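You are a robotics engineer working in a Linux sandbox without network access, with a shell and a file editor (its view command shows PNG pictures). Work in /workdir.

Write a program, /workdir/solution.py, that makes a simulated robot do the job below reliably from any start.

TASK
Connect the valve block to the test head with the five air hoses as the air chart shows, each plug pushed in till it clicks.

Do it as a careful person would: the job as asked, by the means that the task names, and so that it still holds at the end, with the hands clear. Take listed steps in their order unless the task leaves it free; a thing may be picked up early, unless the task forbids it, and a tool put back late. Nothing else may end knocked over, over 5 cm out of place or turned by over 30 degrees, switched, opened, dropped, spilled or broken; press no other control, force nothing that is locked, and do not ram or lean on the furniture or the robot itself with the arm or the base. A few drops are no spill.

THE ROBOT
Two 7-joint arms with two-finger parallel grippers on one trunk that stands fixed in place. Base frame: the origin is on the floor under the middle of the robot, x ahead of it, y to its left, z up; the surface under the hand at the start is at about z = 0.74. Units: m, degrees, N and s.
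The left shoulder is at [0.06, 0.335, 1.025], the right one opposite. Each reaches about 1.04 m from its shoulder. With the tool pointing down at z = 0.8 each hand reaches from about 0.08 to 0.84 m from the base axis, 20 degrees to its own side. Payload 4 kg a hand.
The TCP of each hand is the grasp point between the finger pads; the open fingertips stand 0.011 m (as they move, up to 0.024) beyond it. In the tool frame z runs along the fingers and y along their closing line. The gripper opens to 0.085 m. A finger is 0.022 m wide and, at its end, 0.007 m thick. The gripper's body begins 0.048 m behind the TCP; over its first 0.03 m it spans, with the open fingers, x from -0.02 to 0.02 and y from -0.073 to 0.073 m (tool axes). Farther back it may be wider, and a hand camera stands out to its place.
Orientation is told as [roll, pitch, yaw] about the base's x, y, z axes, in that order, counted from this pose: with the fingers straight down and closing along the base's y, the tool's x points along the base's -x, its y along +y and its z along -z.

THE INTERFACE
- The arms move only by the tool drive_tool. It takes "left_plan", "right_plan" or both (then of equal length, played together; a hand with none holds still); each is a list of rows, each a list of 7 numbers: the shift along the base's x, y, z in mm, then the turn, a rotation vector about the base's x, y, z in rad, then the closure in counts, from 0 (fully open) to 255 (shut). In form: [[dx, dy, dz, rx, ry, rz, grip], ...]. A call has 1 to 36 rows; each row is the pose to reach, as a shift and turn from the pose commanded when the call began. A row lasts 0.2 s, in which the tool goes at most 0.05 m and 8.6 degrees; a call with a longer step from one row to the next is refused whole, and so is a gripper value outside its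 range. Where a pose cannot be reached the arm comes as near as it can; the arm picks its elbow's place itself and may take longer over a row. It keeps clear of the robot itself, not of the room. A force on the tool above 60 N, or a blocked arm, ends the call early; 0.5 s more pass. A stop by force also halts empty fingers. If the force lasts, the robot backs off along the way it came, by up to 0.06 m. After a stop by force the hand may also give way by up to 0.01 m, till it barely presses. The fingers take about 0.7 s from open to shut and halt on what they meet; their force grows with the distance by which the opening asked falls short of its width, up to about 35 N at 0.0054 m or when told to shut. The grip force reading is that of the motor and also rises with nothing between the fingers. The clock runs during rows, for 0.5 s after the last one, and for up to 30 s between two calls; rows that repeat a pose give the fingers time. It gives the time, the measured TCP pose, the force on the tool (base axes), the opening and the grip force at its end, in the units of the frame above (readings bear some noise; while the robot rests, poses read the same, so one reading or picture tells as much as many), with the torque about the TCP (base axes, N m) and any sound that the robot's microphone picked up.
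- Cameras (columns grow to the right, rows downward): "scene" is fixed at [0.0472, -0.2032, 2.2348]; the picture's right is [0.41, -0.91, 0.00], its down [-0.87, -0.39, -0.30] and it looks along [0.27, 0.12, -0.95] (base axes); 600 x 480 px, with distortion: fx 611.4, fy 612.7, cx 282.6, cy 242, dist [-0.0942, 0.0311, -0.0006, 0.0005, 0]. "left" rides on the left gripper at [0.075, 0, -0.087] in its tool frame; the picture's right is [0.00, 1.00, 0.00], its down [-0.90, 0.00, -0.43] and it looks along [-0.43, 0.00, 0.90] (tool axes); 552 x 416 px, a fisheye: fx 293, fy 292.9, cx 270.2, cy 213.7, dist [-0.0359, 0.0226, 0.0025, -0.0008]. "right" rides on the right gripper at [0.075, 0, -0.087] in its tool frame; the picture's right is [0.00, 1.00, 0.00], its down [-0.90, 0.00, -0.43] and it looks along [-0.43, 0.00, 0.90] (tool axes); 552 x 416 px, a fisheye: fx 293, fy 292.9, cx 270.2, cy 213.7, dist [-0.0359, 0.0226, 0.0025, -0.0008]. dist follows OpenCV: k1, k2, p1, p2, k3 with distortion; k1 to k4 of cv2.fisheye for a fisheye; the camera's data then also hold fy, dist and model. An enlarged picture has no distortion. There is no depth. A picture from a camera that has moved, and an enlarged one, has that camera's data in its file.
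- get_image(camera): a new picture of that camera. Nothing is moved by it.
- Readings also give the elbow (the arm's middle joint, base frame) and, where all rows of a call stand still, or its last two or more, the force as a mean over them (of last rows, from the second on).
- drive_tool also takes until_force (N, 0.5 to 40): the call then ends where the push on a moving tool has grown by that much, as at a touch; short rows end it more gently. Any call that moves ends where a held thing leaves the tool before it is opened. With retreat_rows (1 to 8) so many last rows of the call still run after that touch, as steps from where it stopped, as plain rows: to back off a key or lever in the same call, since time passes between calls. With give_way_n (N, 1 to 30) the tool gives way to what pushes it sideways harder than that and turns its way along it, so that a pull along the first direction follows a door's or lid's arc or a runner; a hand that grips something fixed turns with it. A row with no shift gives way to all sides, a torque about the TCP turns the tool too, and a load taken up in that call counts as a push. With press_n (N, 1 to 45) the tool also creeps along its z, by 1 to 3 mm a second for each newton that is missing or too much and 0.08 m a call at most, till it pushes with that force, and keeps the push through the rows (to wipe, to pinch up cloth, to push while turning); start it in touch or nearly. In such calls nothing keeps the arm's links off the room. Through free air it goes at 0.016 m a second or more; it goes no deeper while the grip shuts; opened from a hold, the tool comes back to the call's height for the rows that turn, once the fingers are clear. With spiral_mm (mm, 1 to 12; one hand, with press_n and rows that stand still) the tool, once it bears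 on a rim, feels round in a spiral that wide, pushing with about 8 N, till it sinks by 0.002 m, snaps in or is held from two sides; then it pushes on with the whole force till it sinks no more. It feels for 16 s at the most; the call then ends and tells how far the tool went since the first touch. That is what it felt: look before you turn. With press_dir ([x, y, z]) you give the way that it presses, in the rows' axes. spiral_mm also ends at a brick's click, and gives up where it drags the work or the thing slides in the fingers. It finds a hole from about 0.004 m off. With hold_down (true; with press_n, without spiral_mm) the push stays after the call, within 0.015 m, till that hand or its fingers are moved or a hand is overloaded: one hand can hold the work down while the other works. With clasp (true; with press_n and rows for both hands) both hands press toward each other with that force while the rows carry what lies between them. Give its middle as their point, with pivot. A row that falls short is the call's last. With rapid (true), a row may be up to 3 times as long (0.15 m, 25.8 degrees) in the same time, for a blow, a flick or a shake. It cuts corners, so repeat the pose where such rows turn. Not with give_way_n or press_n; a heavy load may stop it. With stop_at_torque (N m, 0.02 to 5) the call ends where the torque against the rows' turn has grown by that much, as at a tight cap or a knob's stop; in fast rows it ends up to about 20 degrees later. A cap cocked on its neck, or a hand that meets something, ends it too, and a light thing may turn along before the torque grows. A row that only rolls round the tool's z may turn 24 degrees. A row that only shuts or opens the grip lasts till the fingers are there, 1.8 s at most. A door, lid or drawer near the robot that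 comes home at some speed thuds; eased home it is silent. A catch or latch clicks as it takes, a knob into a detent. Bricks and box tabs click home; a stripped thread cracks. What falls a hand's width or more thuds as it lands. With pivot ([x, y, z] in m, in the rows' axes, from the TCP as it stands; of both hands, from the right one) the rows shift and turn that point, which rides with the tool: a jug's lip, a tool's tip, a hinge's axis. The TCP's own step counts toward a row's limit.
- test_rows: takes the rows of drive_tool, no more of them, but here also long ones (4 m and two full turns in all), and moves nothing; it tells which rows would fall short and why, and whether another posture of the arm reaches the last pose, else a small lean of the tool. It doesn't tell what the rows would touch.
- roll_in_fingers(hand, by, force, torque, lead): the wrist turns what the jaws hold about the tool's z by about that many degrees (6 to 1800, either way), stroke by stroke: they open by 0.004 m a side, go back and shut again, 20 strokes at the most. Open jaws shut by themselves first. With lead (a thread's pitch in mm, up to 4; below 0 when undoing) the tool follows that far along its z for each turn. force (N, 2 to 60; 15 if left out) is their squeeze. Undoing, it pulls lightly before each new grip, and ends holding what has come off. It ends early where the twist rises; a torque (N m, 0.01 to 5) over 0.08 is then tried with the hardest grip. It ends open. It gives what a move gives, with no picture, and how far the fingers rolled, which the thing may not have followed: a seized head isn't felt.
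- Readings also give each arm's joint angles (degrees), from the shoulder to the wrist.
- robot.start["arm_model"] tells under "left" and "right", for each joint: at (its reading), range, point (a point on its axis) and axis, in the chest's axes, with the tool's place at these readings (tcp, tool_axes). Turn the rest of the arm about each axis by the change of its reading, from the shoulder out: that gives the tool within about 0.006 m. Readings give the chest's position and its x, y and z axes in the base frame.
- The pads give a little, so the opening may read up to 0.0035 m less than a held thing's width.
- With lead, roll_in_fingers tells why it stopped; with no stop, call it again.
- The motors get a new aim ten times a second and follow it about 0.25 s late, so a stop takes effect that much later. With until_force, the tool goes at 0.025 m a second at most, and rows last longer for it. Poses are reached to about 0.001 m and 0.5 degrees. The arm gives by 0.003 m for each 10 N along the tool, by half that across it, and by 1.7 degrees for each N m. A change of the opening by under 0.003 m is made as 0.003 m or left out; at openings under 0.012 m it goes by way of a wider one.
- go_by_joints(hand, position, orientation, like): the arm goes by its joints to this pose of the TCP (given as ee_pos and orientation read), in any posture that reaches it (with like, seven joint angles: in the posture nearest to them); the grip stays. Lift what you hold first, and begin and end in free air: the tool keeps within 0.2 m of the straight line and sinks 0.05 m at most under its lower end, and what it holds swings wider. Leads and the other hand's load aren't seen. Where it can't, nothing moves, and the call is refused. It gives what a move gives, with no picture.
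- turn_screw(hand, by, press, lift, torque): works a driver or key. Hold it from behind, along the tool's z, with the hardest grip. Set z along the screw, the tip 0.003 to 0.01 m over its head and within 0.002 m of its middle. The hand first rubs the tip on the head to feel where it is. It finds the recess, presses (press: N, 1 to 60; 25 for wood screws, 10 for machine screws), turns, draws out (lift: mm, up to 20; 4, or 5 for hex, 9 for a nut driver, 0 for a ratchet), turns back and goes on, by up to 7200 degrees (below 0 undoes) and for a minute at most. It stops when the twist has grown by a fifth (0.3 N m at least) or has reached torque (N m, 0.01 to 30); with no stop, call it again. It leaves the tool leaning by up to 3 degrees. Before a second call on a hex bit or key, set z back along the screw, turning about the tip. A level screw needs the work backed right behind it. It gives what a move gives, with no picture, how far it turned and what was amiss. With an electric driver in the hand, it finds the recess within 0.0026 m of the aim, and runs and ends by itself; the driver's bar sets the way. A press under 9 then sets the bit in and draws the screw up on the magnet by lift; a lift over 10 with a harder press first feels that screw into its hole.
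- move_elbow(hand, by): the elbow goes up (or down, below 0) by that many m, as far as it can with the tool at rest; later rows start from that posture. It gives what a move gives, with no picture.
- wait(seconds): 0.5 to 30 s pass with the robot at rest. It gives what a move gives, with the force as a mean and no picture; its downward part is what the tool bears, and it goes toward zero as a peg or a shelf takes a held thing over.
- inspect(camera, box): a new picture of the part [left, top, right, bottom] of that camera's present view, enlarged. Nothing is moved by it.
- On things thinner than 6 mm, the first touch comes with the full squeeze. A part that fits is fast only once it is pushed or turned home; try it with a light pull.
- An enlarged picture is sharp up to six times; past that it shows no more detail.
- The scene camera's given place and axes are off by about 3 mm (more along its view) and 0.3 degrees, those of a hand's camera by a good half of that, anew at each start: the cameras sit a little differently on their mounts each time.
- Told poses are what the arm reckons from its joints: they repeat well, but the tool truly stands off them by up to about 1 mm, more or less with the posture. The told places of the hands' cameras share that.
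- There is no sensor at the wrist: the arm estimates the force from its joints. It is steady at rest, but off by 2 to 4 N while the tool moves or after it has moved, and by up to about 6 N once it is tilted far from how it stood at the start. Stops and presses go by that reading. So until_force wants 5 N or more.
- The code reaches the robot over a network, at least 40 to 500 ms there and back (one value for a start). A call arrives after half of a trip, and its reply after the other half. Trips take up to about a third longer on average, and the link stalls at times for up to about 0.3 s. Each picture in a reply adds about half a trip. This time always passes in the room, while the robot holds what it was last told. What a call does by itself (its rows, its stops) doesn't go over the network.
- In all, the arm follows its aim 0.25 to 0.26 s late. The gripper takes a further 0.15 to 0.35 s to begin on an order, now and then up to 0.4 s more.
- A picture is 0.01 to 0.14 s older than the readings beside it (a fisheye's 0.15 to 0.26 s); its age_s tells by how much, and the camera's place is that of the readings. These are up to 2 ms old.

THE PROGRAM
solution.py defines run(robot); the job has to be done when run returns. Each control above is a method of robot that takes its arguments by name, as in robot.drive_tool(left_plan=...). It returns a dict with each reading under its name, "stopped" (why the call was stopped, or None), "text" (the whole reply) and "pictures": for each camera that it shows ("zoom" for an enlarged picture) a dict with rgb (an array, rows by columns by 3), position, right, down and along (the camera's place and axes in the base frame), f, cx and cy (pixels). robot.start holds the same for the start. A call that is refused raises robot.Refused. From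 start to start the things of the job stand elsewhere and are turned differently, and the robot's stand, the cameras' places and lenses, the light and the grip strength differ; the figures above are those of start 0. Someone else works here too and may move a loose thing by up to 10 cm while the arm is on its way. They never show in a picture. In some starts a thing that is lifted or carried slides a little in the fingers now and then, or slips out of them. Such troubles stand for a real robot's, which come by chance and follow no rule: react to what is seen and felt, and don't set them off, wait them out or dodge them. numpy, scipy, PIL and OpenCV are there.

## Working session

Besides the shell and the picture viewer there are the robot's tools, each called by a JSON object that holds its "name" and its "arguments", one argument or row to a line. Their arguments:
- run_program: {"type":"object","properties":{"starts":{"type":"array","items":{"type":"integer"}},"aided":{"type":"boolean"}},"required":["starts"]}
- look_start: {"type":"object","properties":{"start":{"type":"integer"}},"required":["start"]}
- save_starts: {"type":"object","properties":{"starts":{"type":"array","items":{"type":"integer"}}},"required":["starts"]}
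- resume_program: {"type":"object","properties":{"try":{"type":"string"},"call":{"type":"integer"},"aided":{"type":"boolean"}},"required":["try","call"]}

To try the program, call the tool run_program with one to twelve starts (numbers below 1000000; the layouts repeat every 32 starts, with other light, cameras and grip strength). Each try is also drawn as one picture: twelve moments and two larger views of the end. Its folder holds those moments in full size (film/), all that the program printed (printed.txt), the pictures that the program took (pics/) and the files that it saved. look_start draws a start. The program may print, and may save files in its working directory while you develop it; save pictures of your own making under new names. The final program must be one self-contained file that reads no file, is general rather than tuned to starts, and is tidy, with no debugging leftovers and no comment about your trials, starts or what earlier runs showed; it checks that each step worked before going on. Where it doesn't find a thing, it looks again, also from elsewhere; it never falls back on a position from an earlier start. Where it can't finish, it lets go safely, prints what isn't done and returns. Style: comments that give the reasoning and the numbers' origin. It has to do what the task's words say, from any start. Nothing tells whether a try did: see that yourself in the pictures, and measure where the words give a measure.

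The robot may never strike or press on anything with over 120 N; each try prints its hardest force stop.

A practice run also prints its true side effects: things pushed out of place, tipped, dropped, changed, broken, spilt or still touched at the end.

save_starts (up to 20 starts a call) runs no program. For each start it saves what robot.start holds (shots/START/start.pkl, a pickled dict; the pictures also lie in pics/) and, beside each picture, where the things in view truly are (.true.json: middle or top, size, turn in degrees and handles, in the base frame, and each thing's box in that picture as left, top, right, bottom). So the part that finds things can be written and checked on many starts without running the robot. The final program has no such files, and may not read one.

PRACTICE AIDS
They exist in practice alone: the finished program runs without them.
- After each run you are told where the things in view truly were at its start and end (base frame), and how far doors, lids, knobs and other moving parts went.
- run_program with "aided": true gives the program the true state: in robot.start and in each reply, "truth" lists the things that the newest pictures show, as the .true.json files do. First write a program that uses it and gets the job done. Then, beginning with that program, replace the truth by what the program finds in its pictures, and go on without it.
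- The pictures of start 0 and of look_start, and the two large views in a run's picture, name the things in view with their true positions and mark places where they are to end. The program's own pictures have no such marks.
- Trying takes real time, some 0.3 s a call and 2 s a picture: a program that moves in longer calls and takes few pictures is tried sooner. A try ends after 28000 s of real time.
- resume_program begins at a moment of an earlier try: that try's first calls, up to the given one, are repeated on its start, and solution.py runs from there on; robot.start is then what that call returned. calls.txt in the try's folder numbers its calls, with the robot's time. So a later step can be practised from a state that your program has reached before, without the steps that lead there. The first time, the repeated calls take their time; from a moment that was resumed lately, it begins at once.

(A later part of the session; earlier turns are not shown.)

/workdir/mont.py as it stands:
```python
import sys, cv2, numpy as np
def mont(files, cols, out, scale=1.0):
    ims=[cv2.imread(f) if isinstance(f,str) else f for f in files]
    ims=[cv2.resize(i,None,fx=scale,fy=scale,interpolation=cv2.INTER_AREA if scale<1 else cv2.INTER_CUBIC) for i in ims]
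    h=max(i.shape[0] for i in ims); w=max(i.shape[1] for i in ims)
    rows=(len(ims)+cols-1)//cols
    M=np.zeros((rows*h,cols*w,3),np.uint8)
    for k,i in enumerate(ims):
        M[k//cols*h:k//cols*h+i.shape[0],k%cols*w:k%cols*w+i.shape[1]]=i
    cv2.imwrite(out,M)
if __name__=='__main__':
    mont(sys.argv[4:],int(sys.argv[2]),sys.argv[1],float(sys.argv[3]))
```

{"name": "run_program", "arguments": {
  "starts": [0],
  "aided": true
}}

```text
start 0: the program ran to its end; ended at 15 s after 21 calls; force stops 0; side effects: none; picture: runs/003_start0/film.png
truly, at the start (base frame, m): blue air hose middle [0.312, -0.117, 0.744]; blue hose plug middle [0.282, 0.167, 0.748], turned -174.0 degrees; blue hose plug middle [0.343, -0.4, 0.748], turned 6.0 degrees; red air hose middle [0.388, 0.078, 0.744]; red hose plug middle [0.441, 0.358, 0.748], turned 169.0 degrees; red hose plug middle [0.334, -0.202, 0.749], turned -11.0 degrees; green air hose middle [0.332, -0.01, 0.744]; green hose plug middle [0.313, 0.274, 0.748], turned -176.0 degrees; green hose plug middle [0.351, -0.294, 0.748], turned 4.0 degrees; yellow air hose middle [0.487, 0.019, 0.744]; yellow hose plug middle [0.484, 0.303, 0.748], turned -173.0 degrees; yellow hose plug middle [0.483, -0.265, 0.748], turned 1.0 degrees; white air hose middle [0.479, -0.084, 0.746]; white hose plug middle [0.431, 0.197, 0.749], turned 15.0 degrees; white hose plug middle [0.503, -0.367, 0.749], turned 178.0 degrees; air chart middle [0.78, 0.261, 0.873], turned -86.0 degrees
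truly, at the end (base frame, m): blue air hose middle [0.312, -0.117, 0.744]; blue hose plug middle [0.282, 0.167, 0.748], turned -174.0 degrees; blue hose plug middle [0.343, -0.4, 0.748], turned 6.0 degrees; red air hose middle [0.388, 0.078, 0.744]; red hose plug middle [0.441, 0.358, 0.748], turned 169.0 degrees; red hose plug middle [0.334, -0.202, 0.749], turned -11.0 degrees; green air hose middle [0.332, -0.01, 0.744]; green hose plug middle [0.313, 0.274, 0.748], turned -176.0 degrees; green hose plug middle [0.351, -0.294, 0.748], turned 4.0 degrees; yellow air hose middle [0.487, 0.019, 0.744]; yellow hose plug middle [0.484, 0.303, 0.748], turned -173.0 degrees; yellow hose plug middle [0.483, -0.265, 0.748], turned 1.0 degrees; white air hose middle [0.479, -0.084, 0.746]; white hose plug middle [0.431, 0.197, 0.749], turned 15.0 degrees; white hose plug middle [0.503, -0.367, 0.749], turned 178.0 degrees; air chart middle [0.78, 0.261, 0.873], turned -86.0 degrees
 'along': array([ 4.311e-01, -5.000e-04, -9.022e-01]), 'f': 495.9, 'cx': 276.4, 'cy': 294.7, 'age_s': 0.24}
3.74 times; it has an f, cx and cy of its own {'position': array([ 0.4456, -0.1603,  0.9472]), 'right': array([-0.0017,  1.    , -0.0012]), 'down': array([0.9022, 0.002 , 0.4313]), 'along': array([ 4.313e-01, -4.000e-04, -9.022e-01]), 'f': 1095.9, 'cx': 276.8, 'cy': 400.2, 'age_s': 0.23}
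time: 12.9
left_ee_pos: [0.3999, 0.3501, 0.9997]
left_orientation: [0.1, 0.1, -0.1]
left_force: [-0.8, 1.2, 0.7]
left_ft_torque: [-0.2, -0.24, 0.06]
left_width: 0.0851
left_finger_force: 0.1
left_joint angles: [-37.0, 10.8, -39.2, 106.3, 7.5, 65.6, 175.3]
left_elbow: [0.1151, 0.3799, 1.4389]
right_ee_pos: [0.4799, -0.1602, 0.8206]
right_orientation: [0.0, -25.2, -0.2]
right_force: [1.6, -1.2, -0.5]
right_ft_torque: [0.03, 0.17, 0.02]
right_width: 0.0851
right_finger_force: 0.1
right_joint angles: [15.1, 32.0, -20.6, 126.1, 88.4, 23.3, 65.6]
right_elbow: [0.2749, -0.278, 1.383]
right joints allow a turn about the tool's z of: [360.0, -110.0]
chest position: [-0.0001, -0.0002, 1.0248]
chest axes: [[1.0, 0.0, 0.0], [0.0, 1.0, 0.0], [0.0, 0.0, 1.0]]
[]
taken
1.69 times; it has an f, cx and cy of its own {'position': array([ 0.375 , -0.1604,  0.8677]), 'right': array([2.4e-03, 1.0e+00, 7.0e-04]), 'down': array([ 0.6335, -0.002 ,  0.7737]), 'along': array([ 0.7737, -0.0013, -0.6335]), 'f': 495.9, 'cx': 276.4, 'cy': 294.7, 'age_s': 0.212}
time: 15.1
left_ee_pos: [0.3999, 0.35, 0.9998]
left_orientation: [0.1, 0.1, -0.1]
left_force: [0.0, 0.2, 1.0]
left_ft_torque: [-0.04, -0.08, 0.1]
left_width: 0.0851
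left_finger_force: 0.0
left_joint angles: [-37.0, 10.8, -39.2, 106.3, 7.5, 65.6, 175.3]
left_elbow: [0.1159, 0.3802, 1.4392]
right_ee_pos: [0.3493, -0.2898, 0.7997]
right_orientation: [0.3, 0.2, 0.2]
right_force: [1.6, -0.7, 0.6]
right_ft_torque: [0.03, 0.38, -0.07]
right_width: 0.0851
right_finger_force: 0.1
right_joint angles: [-26.4, 34.7, -45.9, 132.5, 49.9, 31.9, 121.0]
right_elbow: [0.268, -0.4409, 1.3729]
right joints allow a turn about the tool's z of: [360.0, -80.0]
chest position: [-0.0002, -0.0002, 1.0248]
chest axes: [[1.0, -0.0001, 0.0001], [0.0001, 1.0, 0.0], [-0.0001, 0.0, 1.0]]
[]
taken
2.81 times; it has an f, cx and cy of its own {'position': array([ 0.2755, -0.2911,  0.8873]), 'right': array([-0.0038,  1.    ,  0.0049]), 'down': array([0.9039, 0.0013, 0.4278]), 'along': array([ 0.4277,  0.006 , -0.9039]), 'f': 822.3, 'cx': 210.6, 'cy': 168.5, 'age_s': 0.213}
```

```bash
cd /workdir; ls runs/003_start0 runs/003_start0/pics; cat runs/003_start0/calls.txt; python3 mont.py view/a.png 3 1 runs/003_start0/pics/*.png
```

```text
runs/003_start0:
calls.txt
film
film.png
log.pkl
pics
printed.txt
solution.py

runs/003_start0/pics:
000_left.json
000_left.png
000_right.json
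000_right.png
000_scene.json
000_scene.png
002_left.json
002_left.png
003_zoom.json
003_zoom.png
004_zoom.json
004_zoom.png
006_left.json
006_left.png
007_zoom.json
007_zoom.png
010_left.json
010_left.png
011_zoom.json
011_zoom.png
014_right.json
014_right.png
015_zoom.json
015_zoom.png
016_zoom.json
016_zoom.png
019_right.json
019_right.png
020_zoom.json
020_zoom.png
022_right.json
022_right.png
023_zoom.json
023_zoom.png
1 2.2 s drive_tool
2 2.2 s get_image
3 2.3 s inspect
4 2.4 s inspect
5 4.1 s drive_tool
6 4.2 s get_image
7 4.3 s inspect
8 5.9 s drive_tool
9 6.0 s get_image
10 6.1 s inspect
11 8.5 s drive_tool
12 10.6 s drive_tool
13 10.7 s get_image
14 10.8 s inspect
15 10.9 s inspect
16 12.9 s drive_tool
17 13.0 s get_image
18 13.1 s inspect
19 15.1 s drive_tool
20 15.1 s get_image
21 15.2 s inspect
```

View /workdir/view/a.png

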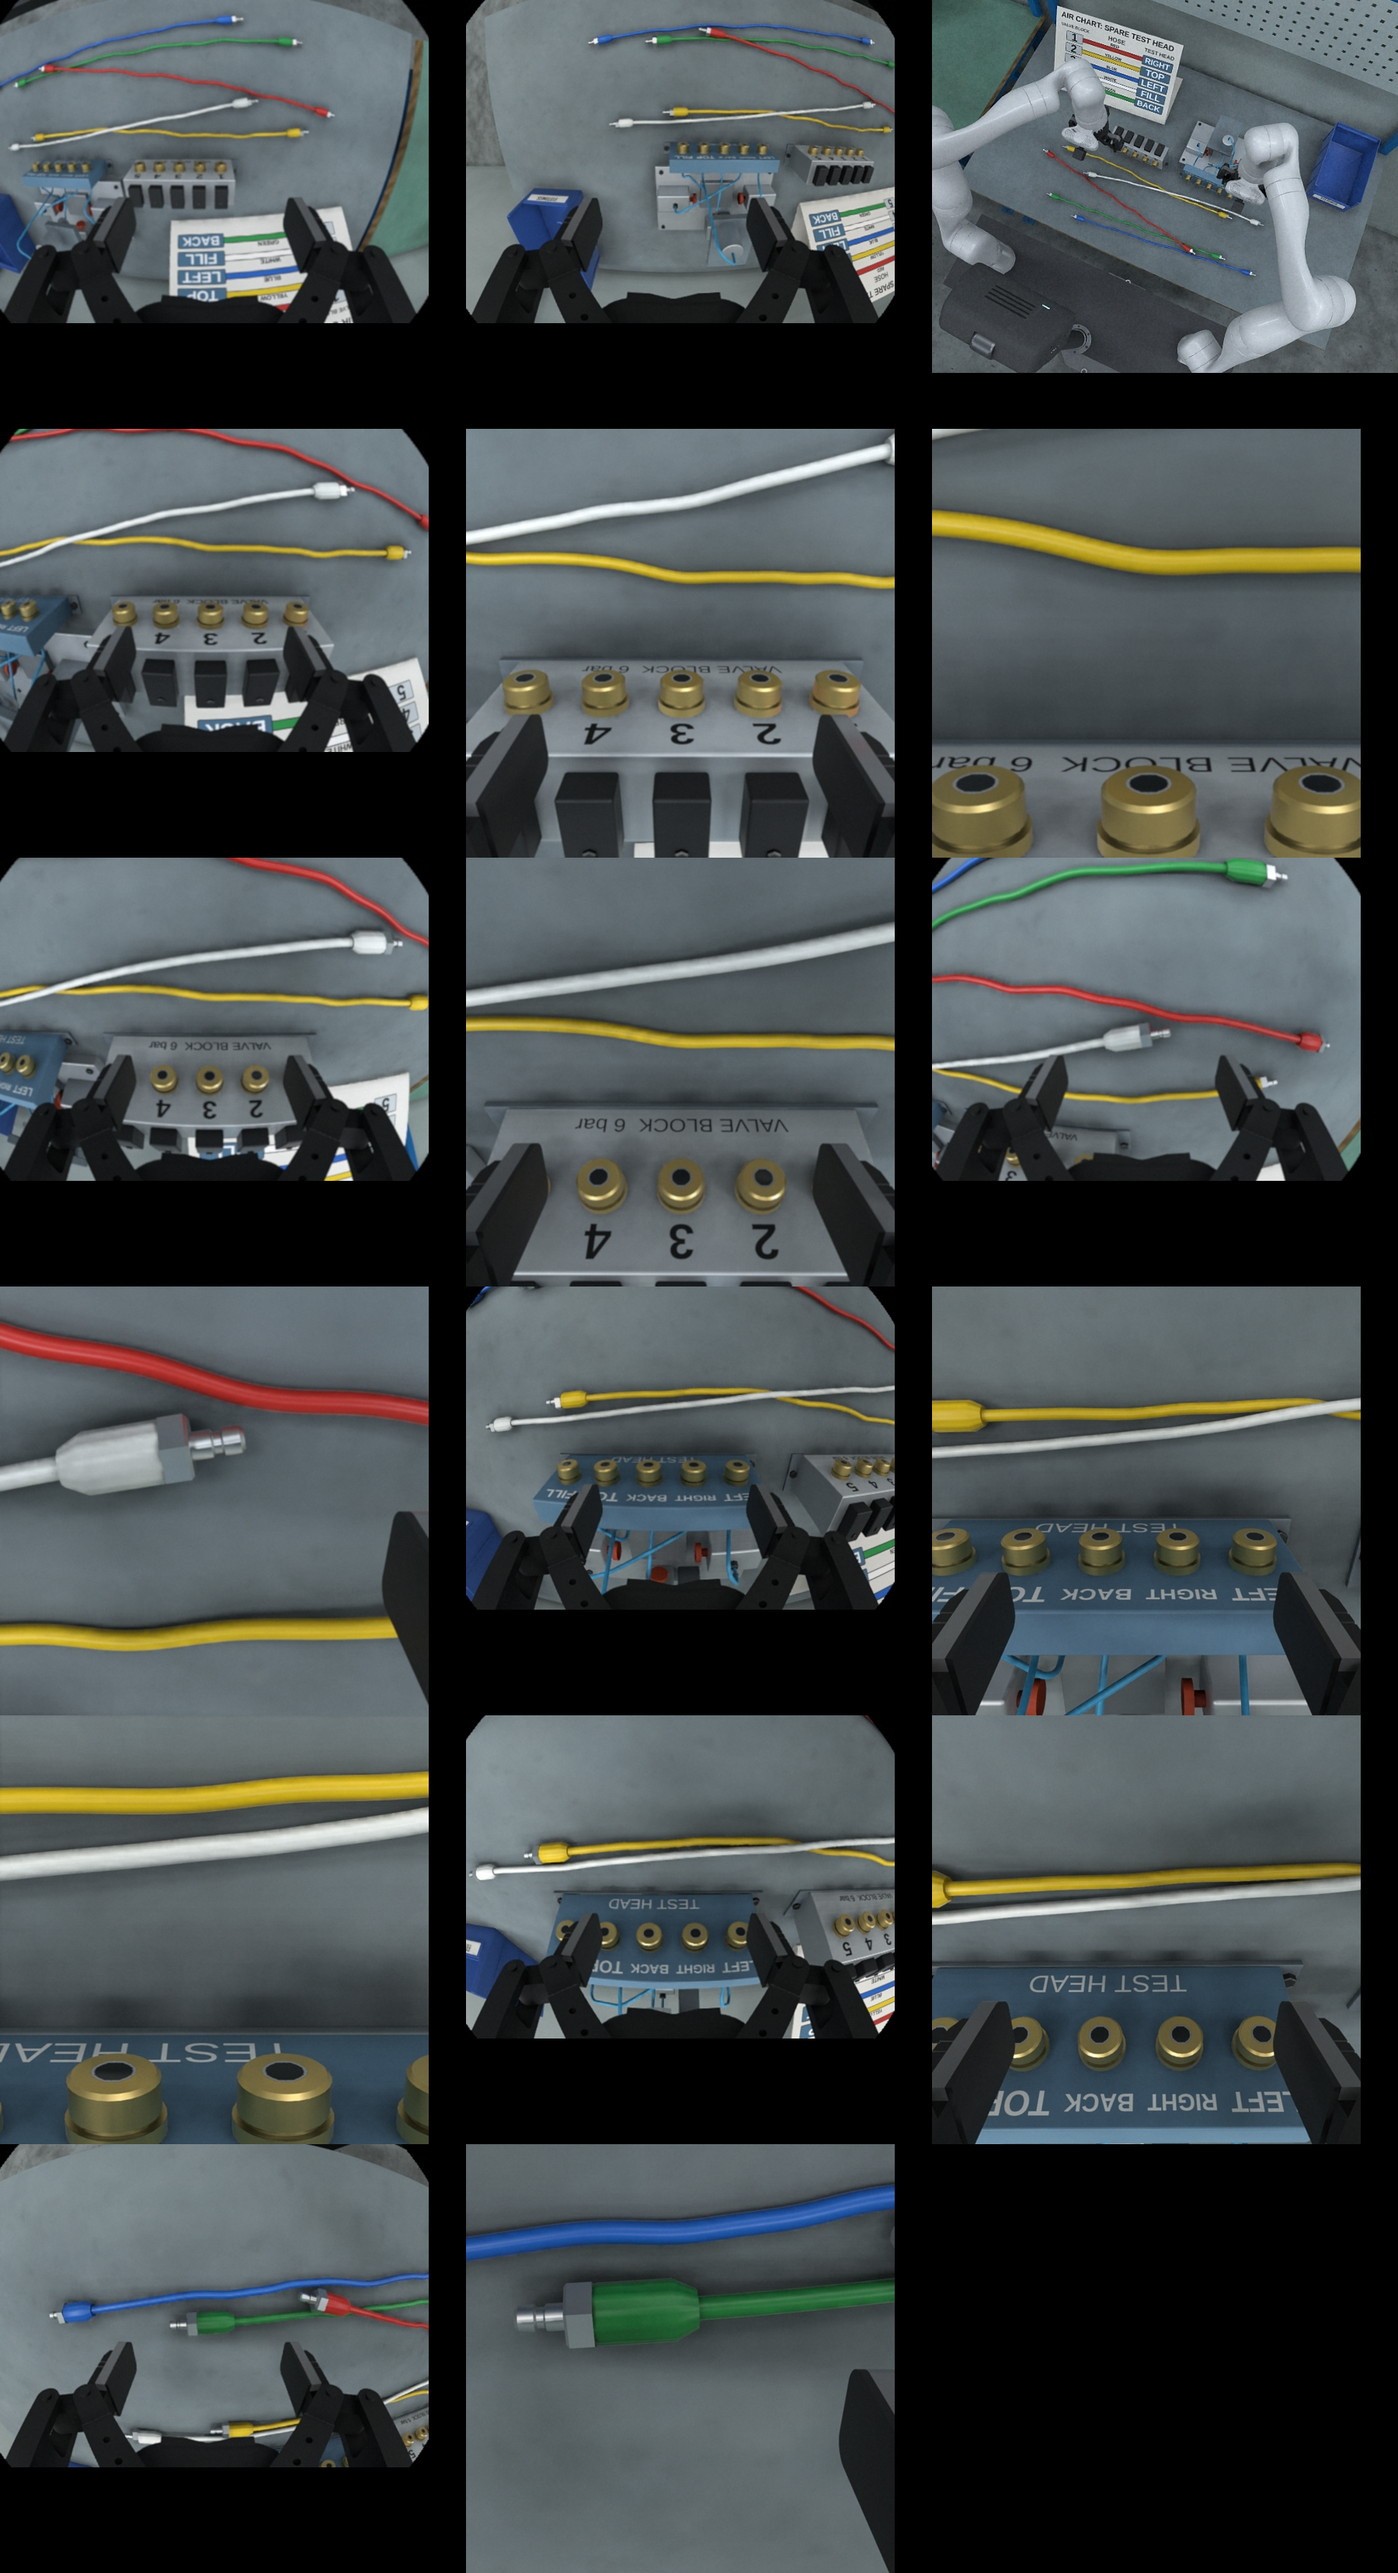

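```bash
cd /workdir; cat > geo.py <<'E'
import numpy as np, cv2, json
def load(base):
    d=json.load(open(base+'.json'))
    for k in ('position','right','down','along','dist'):
        if k in d: d[k]=np.array(d[k],float)
    d['rgb']=cv2.imread(base+'.png')[:,:,::-1].copy()
    return d
def axes(p):
    M=np.array([p['right'],p['down'],p['along']],float)
    u,_,vt=np.linalg.svd(M); return u@vt
def project(p,X):
    X=np.asarray(X,float); c=(X-p['position'])@axes(p).T
    x,y,z=c[...,0],c[...,1],c[...,2]
    m=p.get('model')
    if m=='fisheye':
        r=np.hypot(x,y)+1e-12; t=np.arctan2(r,z); k=p['dist']; t2=t*t
        s=t*(1+t2*(k[0]+t2*(k[1]+t2*(k[2]+t2*k[3]))))/r
        a,b=x*s,y*s
    elif m=='radial':
        a,b=x/z,y/z; k1,k2,p1,p2,k3=p['dist']; r2=a*a+b*b; s=1+r2*(k1+r2*(k2+r2*k3))
        a,b=a*s+2*p1*a*b+p2*(r2+2*a*a), b*s+p1*(r2+2*b*b)+2*p2*a*b
    else: a,b=x/z,y/z
    return np.stack([p['f']*a+p['cx'],p.get('fy',p['f'])*b+p['cy']],-1)
def ray(p,uv):
    uv=np.asarray(uv,float); a=(uv[...,0]-p['cx'])/p['f']; b=(uv[...,1]-p['cy'])/p.get('fy',p['f'])
    if p.get('model')=='fisheye':
        d=np.hypot(a,b)+1e-12; t=d.copy(); k=p['dist']
        for _ in range(8):
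            t2=t*t; t=d/(1+t2*(k[0]+t2*(k[1]+t2*(k[2]+t2*k[3]))))
        c=np.stack([a/d*np.sin(t),b/d*np.sin(t),np.cos(t)],-1)
    else:
        c=np.stack([a,b,np.ones_like(a)],-1); c/=np.linalg.norm(c,axis=-1,keepdims=True)
    return c@axes(p)
def tri(obs):
    A=np.zeros((3,3)); b=np.zeros(3)
    for p,uv in obs:
        d=ray(p,uv); M=np.eye(3)-np.outer(d,d); A+=M; b+=M@p['position']
    X=np.linalg.solve(A,b); return X,[np.round(project(p,X)-uv,1) for p,uv in obs]
def save(f,rgb): cv2.imwrite(f,np.ascontiguousarray(rgb[:,:,::-1]))
E
python3 - <<'E'
from geo import *
D='runs/003_start0/pics/'
def holes(p):
    hsv=cv2.cvtColor(p['rgb'],cv2.COLOR_RGB2HSV)
    brass=((hsv[...,0]>12)&(hsv[...,0]<35)&(hsv[...,1]>60)).astype(np.uint8)
    n,l,s,c=cv2.connectedComponentsWithStats(1-brass)
    return [(c[i].round(1),s[i,4]) for i in range(1,n) if 60<s[i,4]<4000]
for n in ['003_zoom','004_zoom','007_zoom','015_zoom','020_zoom']:
    p=load(D+n); print(n,p['position'],p['rgb'].shape,holes(p))
E
```

```text
003_zoom [0.4455 0.0798 0.9477] (552, 552, 3) [(array([ 75.3, 320. ]), np.int32(294)), (array([176.1, 320. ]), np.int32(291)), (array([277.2, 320.3]), np.int32(274)), (array([378. , 320.3]), np.int32(280)), (array([478.5, 320.3]), np.int32(270))]
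004_zoom [0.4455 0.0799 0.9477] (552, 552, 3) [(array([ 55.6, 455.4]), np.int32(1344)), (array([278.7, 456. ]), np.int32(1306)), (array([501.4, 456.2]), np.int32(1338))]
007_zoom [0.3759 0.0799 0.8681] (552, 552, 3) [(array([170.1, 410.5]), np.int32(589)), (array([276.6, 410.8]), np.int32(576)), (array([383., 411.]), np.int32(568))]
015_zoom [ 0.4456 -0.1603  0.9472] (552, 552, 3) [(array([ 16.7, 321. ]), np.int32(267)), (array([116.7, 321.2]), np.int32(260)), (array([216.4, 321.1]), np.int32(263)), (array([316. , 321.2]), np.int32(267)), (array([415.6, 321.2]), np.int32(273))]
020_zoom [ 0.375  -0.1604  0.8677] (552, 552, 3) [(array([215.4, 410.8]), np.int32(545)), (array([319.9, 410.2]), np.int32(535)), (array([424.6, 409.9]), np.int32(545)), (array([136.3, 430. ]), np.int32(264)), (array([397.7, 426.8]), np.int32(173)), (array([235.5, 435.7]), np.int32(130)), (array([296. , 431.5]), np.int32(66))]
```

```bash
cd /workdir; python3 - <<'E'
from geo import *
D='runs/003_start0/pics/'
a,b=load(D+'003_zoom'),load(D+'007_zoom')
for u,v in [((176.1,320),(170.1,410.5)),((277.2,320.3),(276.6,410.8)),((378,320.3),(383,411))]:
    print(tri([(a,u),(b,v)]))
a,b=load(D+'015_zoom'),load(D+'020_zoom')
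for u,v in [((216.4,321.1),(215.4,410.8)),((316,321.2),(319.9,410.2)),((415.6,321.2),(424.6,409.9))]:
    print(tri([(a,u),(b,v)]))
from mont import mont
mont([cv2.imread(D+'003_zoom.png')[250:],cv2.imread(D+'007_zoom.png')[250:],cv2.imread(D+'011_zoom.png')[100:330,:380],cv2.imread(D+'023_zoom.png')[130:330,:380]],2,'view/a.png',1.7)
E
```

```text
(array([0.52980124, 0.04415593, 0.7919988 ]), [array([-0.1, -0. ]), array([ 0.1, -0. ])])
(array([0.52990965, 0.08012985, 0.79202272]), [array([-0.3, -0. ]), array([0.3, 0. ])])
(array([0.52988644, 0.11603848, 0.79208111]), [array([-0.4,  0. ]), array([0.4, 0. ])])
(array([ 0.53059973, -0.18164842,  0.79132764]), [array([0.5, 0. ]), array([-0.5,  0. ])])
(array([ 0.5306419 , -0.14604635,  0.79114089]), [array([ 0.4, -0. ]), array([-0.5, -0. ])])
(array([ 0.53054738, -0.11041938,  0.79113426]), [array([ 0.4, -0. ]), array([-0.5, -0. ])])
```

View /workdir/view/a.png

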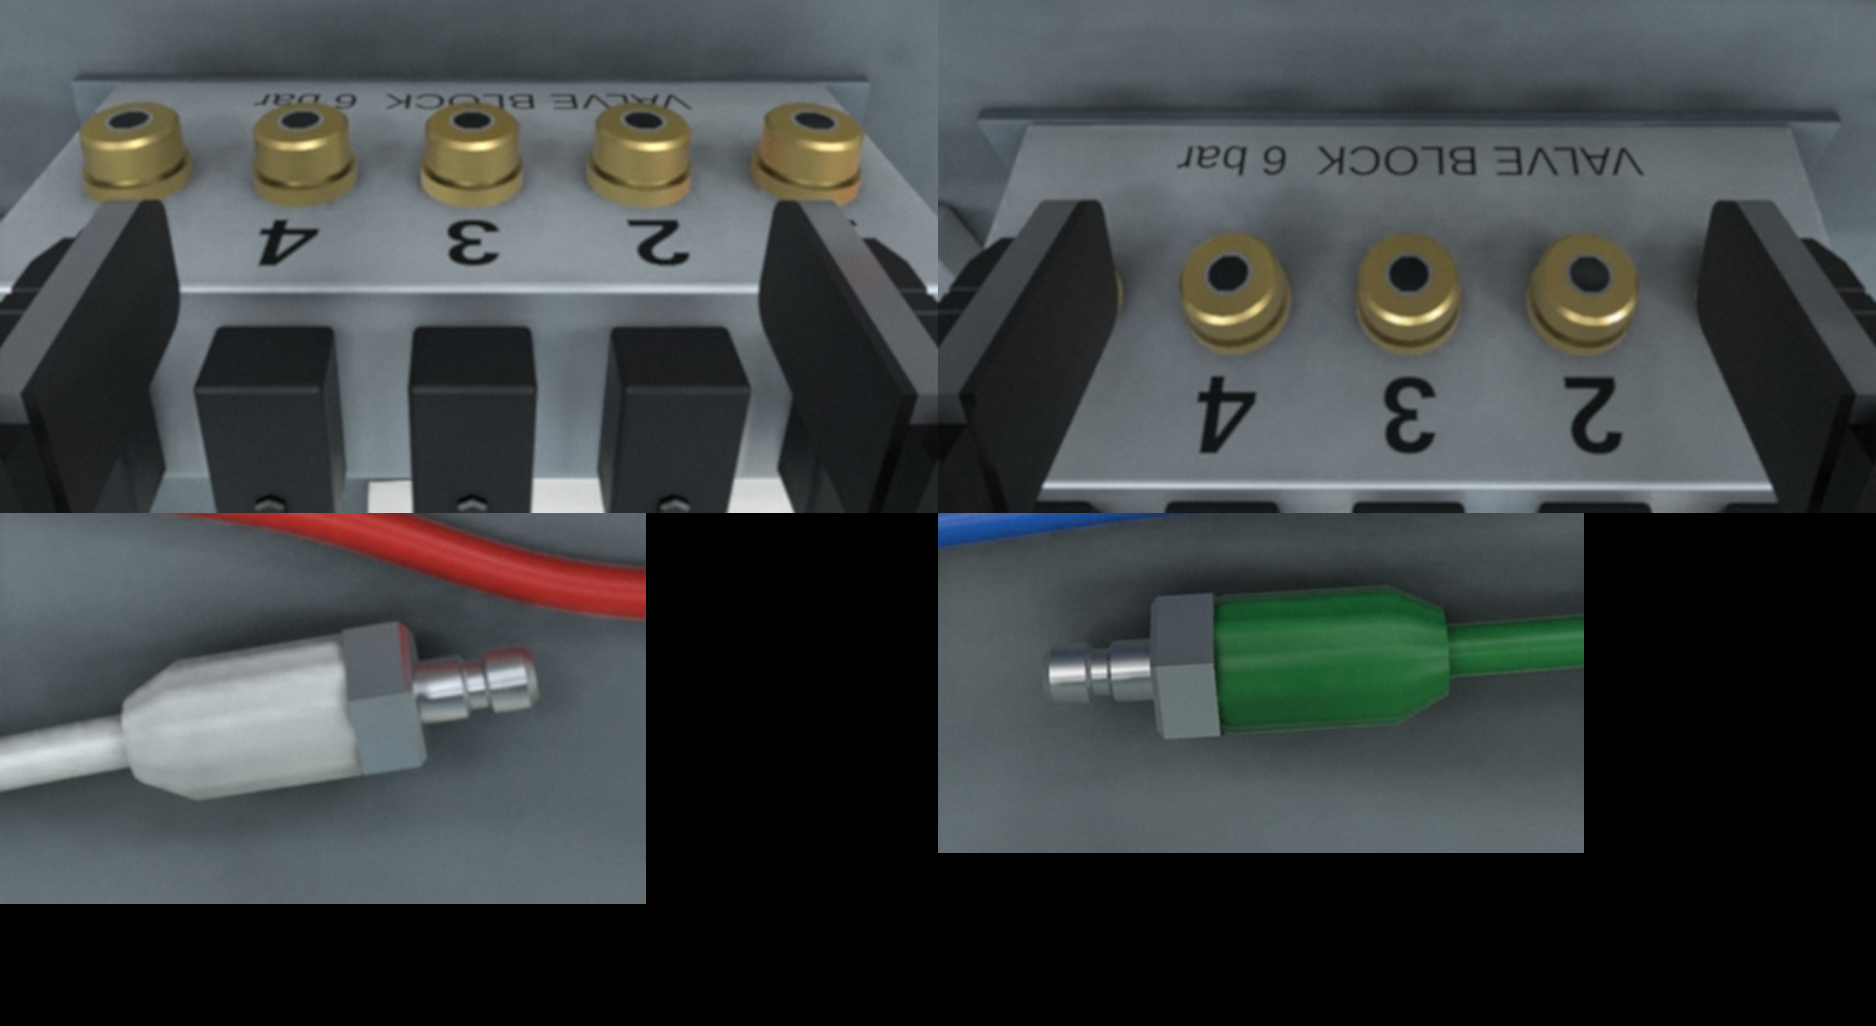

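View /workdir/runs/003_start0/film.png

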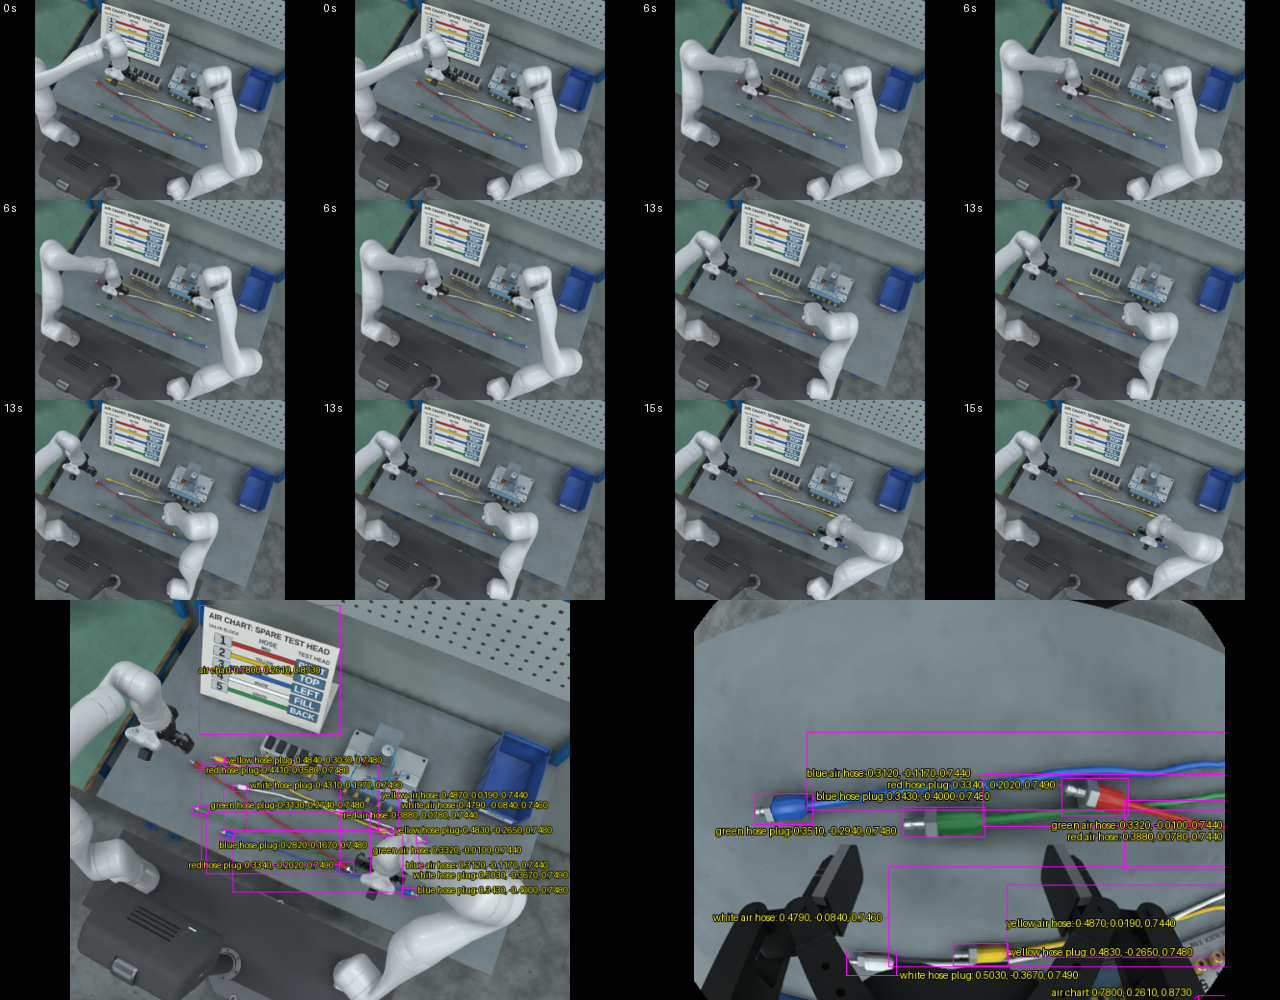

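```bash
cd /workdir; python3 - <<'E'
import json,pickle,numpy as np
for s in range(20):
    T={}
    for c in ('scene','left','right'):
        for t in json.load(open(f'shots/{s}/pics/000_{c}.true.json'))['things']:
            T[(t['name'],tuple(t['centre']))]=t
    st=pickle.load(open(f'shots/{s}/start.pkl','rb'))
    ch=[t for t in T.values() if 'chart' in t['name']]
    print(s,'chart',ch[0]['centre'],ch[0]['yaw'],ch[0]['foot_top_z'],'L',st['left_ee_pos'],st['left_orientation'],st['left_joint angles'][6],'R',st['right_ee_pos'],st['right_joint angles'][6], st['pictures']['left']['f'],st['pictures']['right']['f'],set(t['name'] for t in T.values() if 'hose' not in t['name']))
    print('    ',' '.join('%s(%d,%d,%d|%d)'%(t['name'][0],*(np.array(t['centre'])*1000),t['tilt']) for t in T.values() if 'plug' in t['name']))
E
```

```text
0 chart [0.78, 0.261, 0.873] -86.0 [0.74, 1.005] L [0.4404, 0.133, 1.0598] [0.0, 0.0, 0.0] 143.0 R [0.4735, -0.2663, 1.0663] 146.4 293.0 293.0 {'air chart'}
     b(282,167,748|90) b(343,-400,748|90) r(441,358,748|90) r(334,-202,749|88) g(313,274,748|90) g(351,-294,748|90) y(484,303,748|90) y(483,-265,748|90) w(431,197,749|92) w(503,-367,749|92)Traceback (most recent call last):
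  File "<stdin>", line 9, in <module>
IndexError: list index out of range
```

```bash
cd /workdir; python3 - <<'E'
import json,pickle,numpy as np
for s in range(20):
    T={}
    for c in ('scene','left','right'):
        for t in json.load(open(f'shots/{s}/pics/000_{c}.true.json'))['things']:
            T[(t['name'],tuple(t['centre']))]=t
    st=pickle.load(open(f'shots/{s}/start.pkl','rb'))
    ch=[(t['centre'],t['yaw']) for t in T.values() if 'chart' in t['name']]
    print(s,'chart',ch,'L',st['left_ee_pos'],st['left_orientation'],st['left_joint angles'][6],'R',st['right_ee_pos'],st['right_joint angles'][6], st['pictures']['left']['f'],st['pictures']['right']['f'],set(t['name'] for t in T.values() if 'hose' not in t['name']))
    print('    ',' '.join('%s(%d,%d,%d|%d)'%(t['name'][0],*(np.array(t['centre'])*1000),t['tilt']) for t in T.values() if 'plug' in t['name']))
E
```

```text
0 chart [([0.78, 0.261, 0.873], -86.0)] L [0.4404, 0.133, 1.0598] [0.0, 0.0, 0.0] 143.0 R [0.4735, -0.2663, 1.0663] 146.4 293.0 293.0 {'air chart'}
     b(282,167,748|90) b(343,-400,748|90) r(441,358,748|90) r(334,-202,749|88) g(313,274,748|90) g(351,-294,748|90) y(484,303,748|90) y(483,-265,748|90) w(431,197,749|92) w(503,-367,749|92)
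1 chart [] L [0.4139, 0.2, 1.1106] [0.0, 0.0, 0.0] 153.6 R [0.434, -0.1517, 1.092] 142.9 293.0 293.0 set()
     b(297,351,748|90) b(326,-219,748|90) r(348,254,748|90) r(372,-315,748|90) g(485,366,748|90) g(411,-199,748|90) y(530,352,748|90) y(563,-212,748|90) w(598,352,748|90) w(486,-200,748|90)
2 chart [] L [0.4364, 0.1453, 1.0767] [0.0, 0.0, 0.0] 147.4 R [0.46, -0.2895, 1.0263] 141.3 293.0 293.0 set()
     b(365,179,748|90) b(364,-391,748|90) r(516,260,748|90) r(516,-310,748|90) g(458,113,748|90) g(453,-457,748|90) y(484,172,748|87) y(596,-385,748|90) w(576,112,748|90) w(636,-455,748|90)
3 chart [([0.738, 0.245, 0.873], -71.0)] L [0.4456, 0.1128, 1.0737] [0.0, 0.0, 0.1] 143.0 R [0.4142, -0.1994, 1.0844] 137.9 293.0 293.0 {'air chart'}
     b(295,160,748|90) b(270,-409,748|90) r(306,303,748|90) r(329,-267,748|90) g(463,294,748|90) g(476,-275,748|90) y(429,336,748|90) y(391,-233,748|90) w(494,159,748|90) w(442,-408,748|90)
4 chart [] L [0.4452, 0.1134, 1.1147] [-0.1, 0.0, -0.1] 141.6 R [0.4564, -0.295, 1.0483] 143.1 293.0 293.0 set()
     b(375,291,748|90) b(329,-272,748|90) r(403,174,748|90) r(388,-396,748|90) g(546,272,748|90) g(572,-297,748|90) y(608,134,748|90) y(634,-435,748|90) w(473,304,748|90) w(437,-265,748|90)
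5 chart [([0.698, 0.331, 0.873], -76.0)] L [0.4341, 0.1507, 1.0754] [0.0, 0.0, 0.0] 144.2 R [0.4176, -0.1928, 1.1028] 143.1 293.0 293.0 {'air chart'}
     b(298,308,748|90) b(251,-260,748|90) r(300,154,748|90) r(390,-409,748|90) g(378,300,748|90) g(474,-261,748|90) y(475,287,748|90) y(387,-273,748|90) w(387,169,749|88) w(426,-385,748|90)
6 chart [] L [0.4398, 0.1361, 1.0904] [0.0, 0.1, 0.1] 144.7 R [0.4744, -0.2644, 1.0777] 138.5 293.0 293.0 set()
     b(375,328,748|90) b(310,-238,748|90) r(555,144,748|90) r(416,-408,748|90) g(416,105,748|90) g(557,-438,748|90) y(452,321,748|90) y(544,-242,748|90) w(483,210,748|87) w(488,-358,748|90)
7 chart [] L [0.4192, 0.1888, 1.0682] [0.0, -0.1, 0.0] 153.1 R [0.4416, -0.1275, 1.0873] 142.8 293.0 293.0 set()
     b(361,310,748|90) b(371,-260,748|90) r(405,329,748|90) r(421,-241,748|90) g(551,410,748|90) g(601,-158,748|90) y(614,205,748|88) y(484,-349,748|90) w(476,347,748|90) w(600,-199,748|89)
8 chart [([0.844, 0.165, 0.873], -86.0)] L [0.4472, 0.106, 1.0379] [0.0, 0.0, 0.0] 141.8 R [0.4295, -0.3334, 1.0824] 138.3 293.0 293.0 {'air chart'}
     b(372,272,748|90) b(315,-295,748|90) r(317,196,748|90) r(351,-372,748|90) g(535,248,748|90) g(425,-312,748|90) y(590,253,748|90) y(527,-314,748|90) w(548,128,748|90) w(421,-427,748|90)
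9 chart [([0.78, 0.334, 0.873], -103.0)] L [0.4637, 0.2844, 1.0429] [0.0, -0.1, 0.1] 133.5 R [0.4191, -0.1901, 1.0834] 147.2 293.0 293.0 {'air chart'}
     b(352,355,748|90) b(235,-195,748|90) r(283,302,748|90) r(294,-264,748|90) g(456,215,748|90) g(388,-346,748|90) y(518,297,748|90) y(482,-271,748|90) w(385,294,748|90) w(446,-270,748|90)
10 chart [] L [0.4243, 0.1755, 1.1178] [0.0, 0.1, 0.0] 148.5 R [0.4307, -0.161, 1.1155] 146.0 293.0 293.0 set()
     b(315,326,748|90) b(320,-244,748|90) r(426,391,748|90) r(370,-177,748|90) g(563,176,748|88) g(473,-384,748|90) y(525,394,748|90) y(539,-176,748|90) w(510,323,748|90) w(513,-246,748|90)
11 chart [([0.795, 0.203, 0.873], -71.0)] L [0.4516, 0.0835, 1.0816] [0.0, 0.1, 0.0] 140.4 R [0.4219, -0.3434, 1.0909] 140.4 293.0 293.0 {'air chart'}
     b(526,27,749|94) b(333,-462,748|90) r(309,222,748|90) r(367,-345,748|90) g(395,111,748|90) g(372,-459,748|90) y(571,207,748|90) y(523,-361,748|90) w(549,110,748|91) w(499,-458,748|90)
12 chart [([0.726, 0.314, 0.873], -88.0)] L [0.4266, 0.1691, 1.1126] [0.0, 0.1, 0.1] 147.7 R [0.4596, -0.2908, 1.1012] 141.9 293.0 293.0 {'air chart'}
     b(314,167,749|87) b(255,-395,748|90) r(282,253,748|90) r(294,-316,748|90) g(470,166,748|90) g(410,-401,748|90) y(328,306,748|90) y(392,-261,748|90) w(555,308,748|90) w(460,-254,748|90)
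13 chart [([0.726, 0.296, 0.873], -84.0)] L [0.4471, 0.1071, 1.0649] [0.0, 0.0, 0.1] 142.3 R [0.4625, -0.286, 1.0266] 141.3 293.0 293.0 {'air chart'}
     b(279,296,748|90) b(248,-273,748|90) r(312,199,748|90) r(313,-371,748|90) g(326,104,750|90) g(452,-431,748|90) y(474,332,748|90) y(470,-238,748|90) w(387,313,748|90) w(419,-257,748|90)
14 chart [([0.85, 0.231, 0.873], -97.0)] L [0.4914, 0.2327, 1.0325] [0.0, 0.0, 0.1] 136.4 R [0.4144, -0.1994, 1.114] 144.4 293.0 293.0 {'air chart'}
     b(477,372,748|90) b(353,-179,748|88) r(378,293,748|90) r(418,-272,748|90) g(601,374,748|90) g(469,-181,748|90) y(607,216,748|90) y(606,-354,748|90) w(601,291,748|90) w(550,-277,748|90)
15 chart [([0.688, 0.335, 0.873], -72.0)] L [0.4345, 0.1506, 1.0628] [0.1, 0.0, 0.1] 138.6 R [0.4832, -0.2495, 1.0619] 144.8 293.0 293.0 {'air chart'}
     b(361,294,748|90) b(264,-264,748|88) r(310,216,748|90) r(313,-352,748|90) g(447,350,748|90) g(476,-217,748|90) y(525,200,748|90) y(388,-353,748|90) w(442,222,748|91) w(548,-336,749|93)
16 chart [([0.853, 0.188, 0.873], -85.0)] L [0.5419, 0.037, 1.1035] [-0.1, 0.0, 0.0] 144.3 R [0.4368, -0.3862, 1.0951] -157.2 293.0 293.0 {'air chart'}
     b(348,163,748|90) b(378,-406,748|90) r(358,227,748|90) r(410,-340,748|90) g(438,46,748|87) g(585,-501,748|90) y(463,195,748|90) y(523,-366,748|90) w(553,119,748|90) w(443,-439,748|90)
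17 chart [] L [0.4234, 0.1791, 1.0984] [0.0, 0.1, -0.1] 147.3 R [0.4197, -0.1883, 1.0866] 141.6 293.0 293.0 set()
     b(627,-34,748|90) b(342,-445,748|90) r(290,243,748|90) r(254,-326,748|90) g(315,318,748|90) g(364,-249,748|90) y(367,317,748|90) y(468,-244,748|90) w(471,181,748|90) w(494,-388,748|90)
18 chart [([0.758, 0.087, 0.873], -95.0)] L [0.5429, 0.0232, 1.0744] [-0.1, -0.1, 0.0] 143.4 R [0.4235, -0.421, 1.1155] -153.6 293.0 293.0 {'air chart'}
     b(320,219,748|90) b(336,-351,748|90) r(336,42,748|90) r(400,-524,748|90) g(346,119,748|90) g(348,-449,748|91) y(354,15,752|86) y(516,-529,749|92) w(400,174,748|90) w(430,-395,748|90)
19 chart [([0.726, 0.263, 0.873], -72.0)] L [0.5086, 0.1915, 1.0452] [0.0, -0.1, -0.1] 147.3 R [0.4569, -0.2934, 1.0246] 141.3 293.0 293.0 {'air chart'}
     b(387,341,748|90) b(286,-220,748|90) r(518,129,748|90) r(373,-415,748|90) g(486,211,748|90) g(500,-359,748|90) y(384,163,748|90) y(418,-405,748|88) w(424,221,748|90) w(534,-335,748|90)
```

```bash
cd /workdir; cat > base_exp.py <<'E'
import numpy as np, pickle
from scipy.spatial.transform import Rotation as Rot
class Rig:
    def __init__(s,robot):
        s.robot=robot; s.r=robot.start; s.grip={'left':0,'right':0}; s.log=[]
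    def pose(s,h):
        return np.array(s.r[h+'_ee_pos']), Rot.from_euler('xyz',s.r[h+'_orientation'],degrees=True)
    def show(s,tag,hs):
        r=s.r
        for h in hs:
            print(tag,h,'t',r['time'],r[h+'_ee_pos'],r[h+'_orientation'],'F',r[h+'_force'],'T',r[h+'_ft_torque'],'w',r[h+'_width'],r[h+'_finger_force'],'j',r[h+'_joint angles'],'stop',r['stopped'])
        ex=[l for l in r['text'].split('\n') if not l.startswith(('time','left_','right_','chest','left joints','right joints'))]
        if ex: print('   extra',ex,[k for k in r if not k.startswith(('left','right','chest'))])
    def move(s,tag,speed=35,hold=1,opts={},**goals):
        n=1; D={}
        for h,(p,e,g) in goals.items():
            p0,r0=s.pose(h)
            d=(np.array(p)-p0)*1000 if p is not None else np.zeros(3)
            rv=(Rot.from_euler('xyz',e,degrees=True)*r0.inv()).as_rotvec() if e is not None else np.zeros(3)
            if g is not None: s.grip[h]=g
            n=max(n,int(max(np.linalg.norm(d)/speed,np.degrees(np.linalg.norm(rv))/7))+1); D[h]=np.r_[d,rv]
        plans={h+'_plan':[list(map(float,D[h]*min(k,n)/n))+[s.grip[h]] for k in range(1,n+1+hold)] for h in D}
        s.r=s.robot.drive_tool(**plans,**opts); s.show(tag,goals); return s.r
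    def snap(s,h,box=None):
        r=s.robot.get_image(camera=h) if box is None else s.robot.inspect(camera=h,box=box)
        return r
    def plugs(s,colour):
        T=s.snap('scene')['truth']
        if isinstance(T,dict): T=T.get('things',T)
        P=sorted([t for t in T if t['name']==colour+' hose plug'],key=lambda t:-t['centre'][1])
        H=[t for t in T if t['name']==colour+' air hose']
        print(P,H)
        out=[]
        for t in P:
            c=np.array(t['centre']); e=min(np.array(H[0]['corners']),key=lambda q:np.linalg.norm(q-c))
            a=np.radians(t['yaw']+90); d=np.array([np.cos(a),np.sin(a),0])
            if d@(c-e)<0: d=-d
            out.append((c,d))
        return out
E
cat > exp1.py <<'E'
def run(robot):
    g=Rig(robot)
    print(type(robot.start['truth']))
    (cl,dl),(cr,dr)=g.plugs('white')
    yl,yr=np.degrees(np.arctan2(dl[1],dl[0])),np.degrees(np.arctan2(dr[1],dr[0]))
    gl,gr=cl-dl*0.006,cr-dr*0.006
    Z=lambda p,z:[p[0],p[1],z]
    g.move('above',left=(Z(gl,0.86),[0,0,yl],120),right=(Z(gr,0.86),[0,0,yr],120))
    g.move('w',left=(None,None,150),right=(None,None,170))
    g.move('w',left=(Z(gl,0.80),[0,0,yl],170),right=(Z(gr,0.80),[0,0,yr],170))
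    B=[170,170,370,370]
    g.snap('left'); g.snap('left',B)
    g.move('down',speed=10,opts=dict(until_force=6),left=(Z(gl,0.755),[0,0,yl],None))
    g.move('down',speed=10,opts=dict(until_force=6),right=(Z(gr,0.755),[0,0,yr],None))
    g.move('up',left=(Z(gl,0.766),[0,0,yl],None),right=(Z(gr,0.766),[0,0,yr],None))
    g.snap('left',B)
    g.move('shut',left=(None,None,255),right=(None,None,255))
    g.snap('left',B)
    g.move('lift',left=(Z(gl,0.85),[0,0,yl],None),right=(Z(gr+[0,0.02,0],0.85),[0,0,yr],None))
    g.snap('left',B);g.snap('right',B);g.snap('scene')
    g.move('carry',speed=25,left=([0.47,0.10,0.84],[0,0,0],None),right=([0.47,-0.254,0.84],[0,0,0],None))
    g.snap('scene'); g.snap('left');g.snap('right')
    g.move('pre',speed=25,left=([0.49,0.044,0.81],[0,0,0],None),right=([0.49,-0.254,0.81],[0,0,0],None))
    g.snap('left',B);g.snap('right',B);g.snap('scene')
E
cat base_exp.py exp1.py > solution.py
```

```text
(no output)
```

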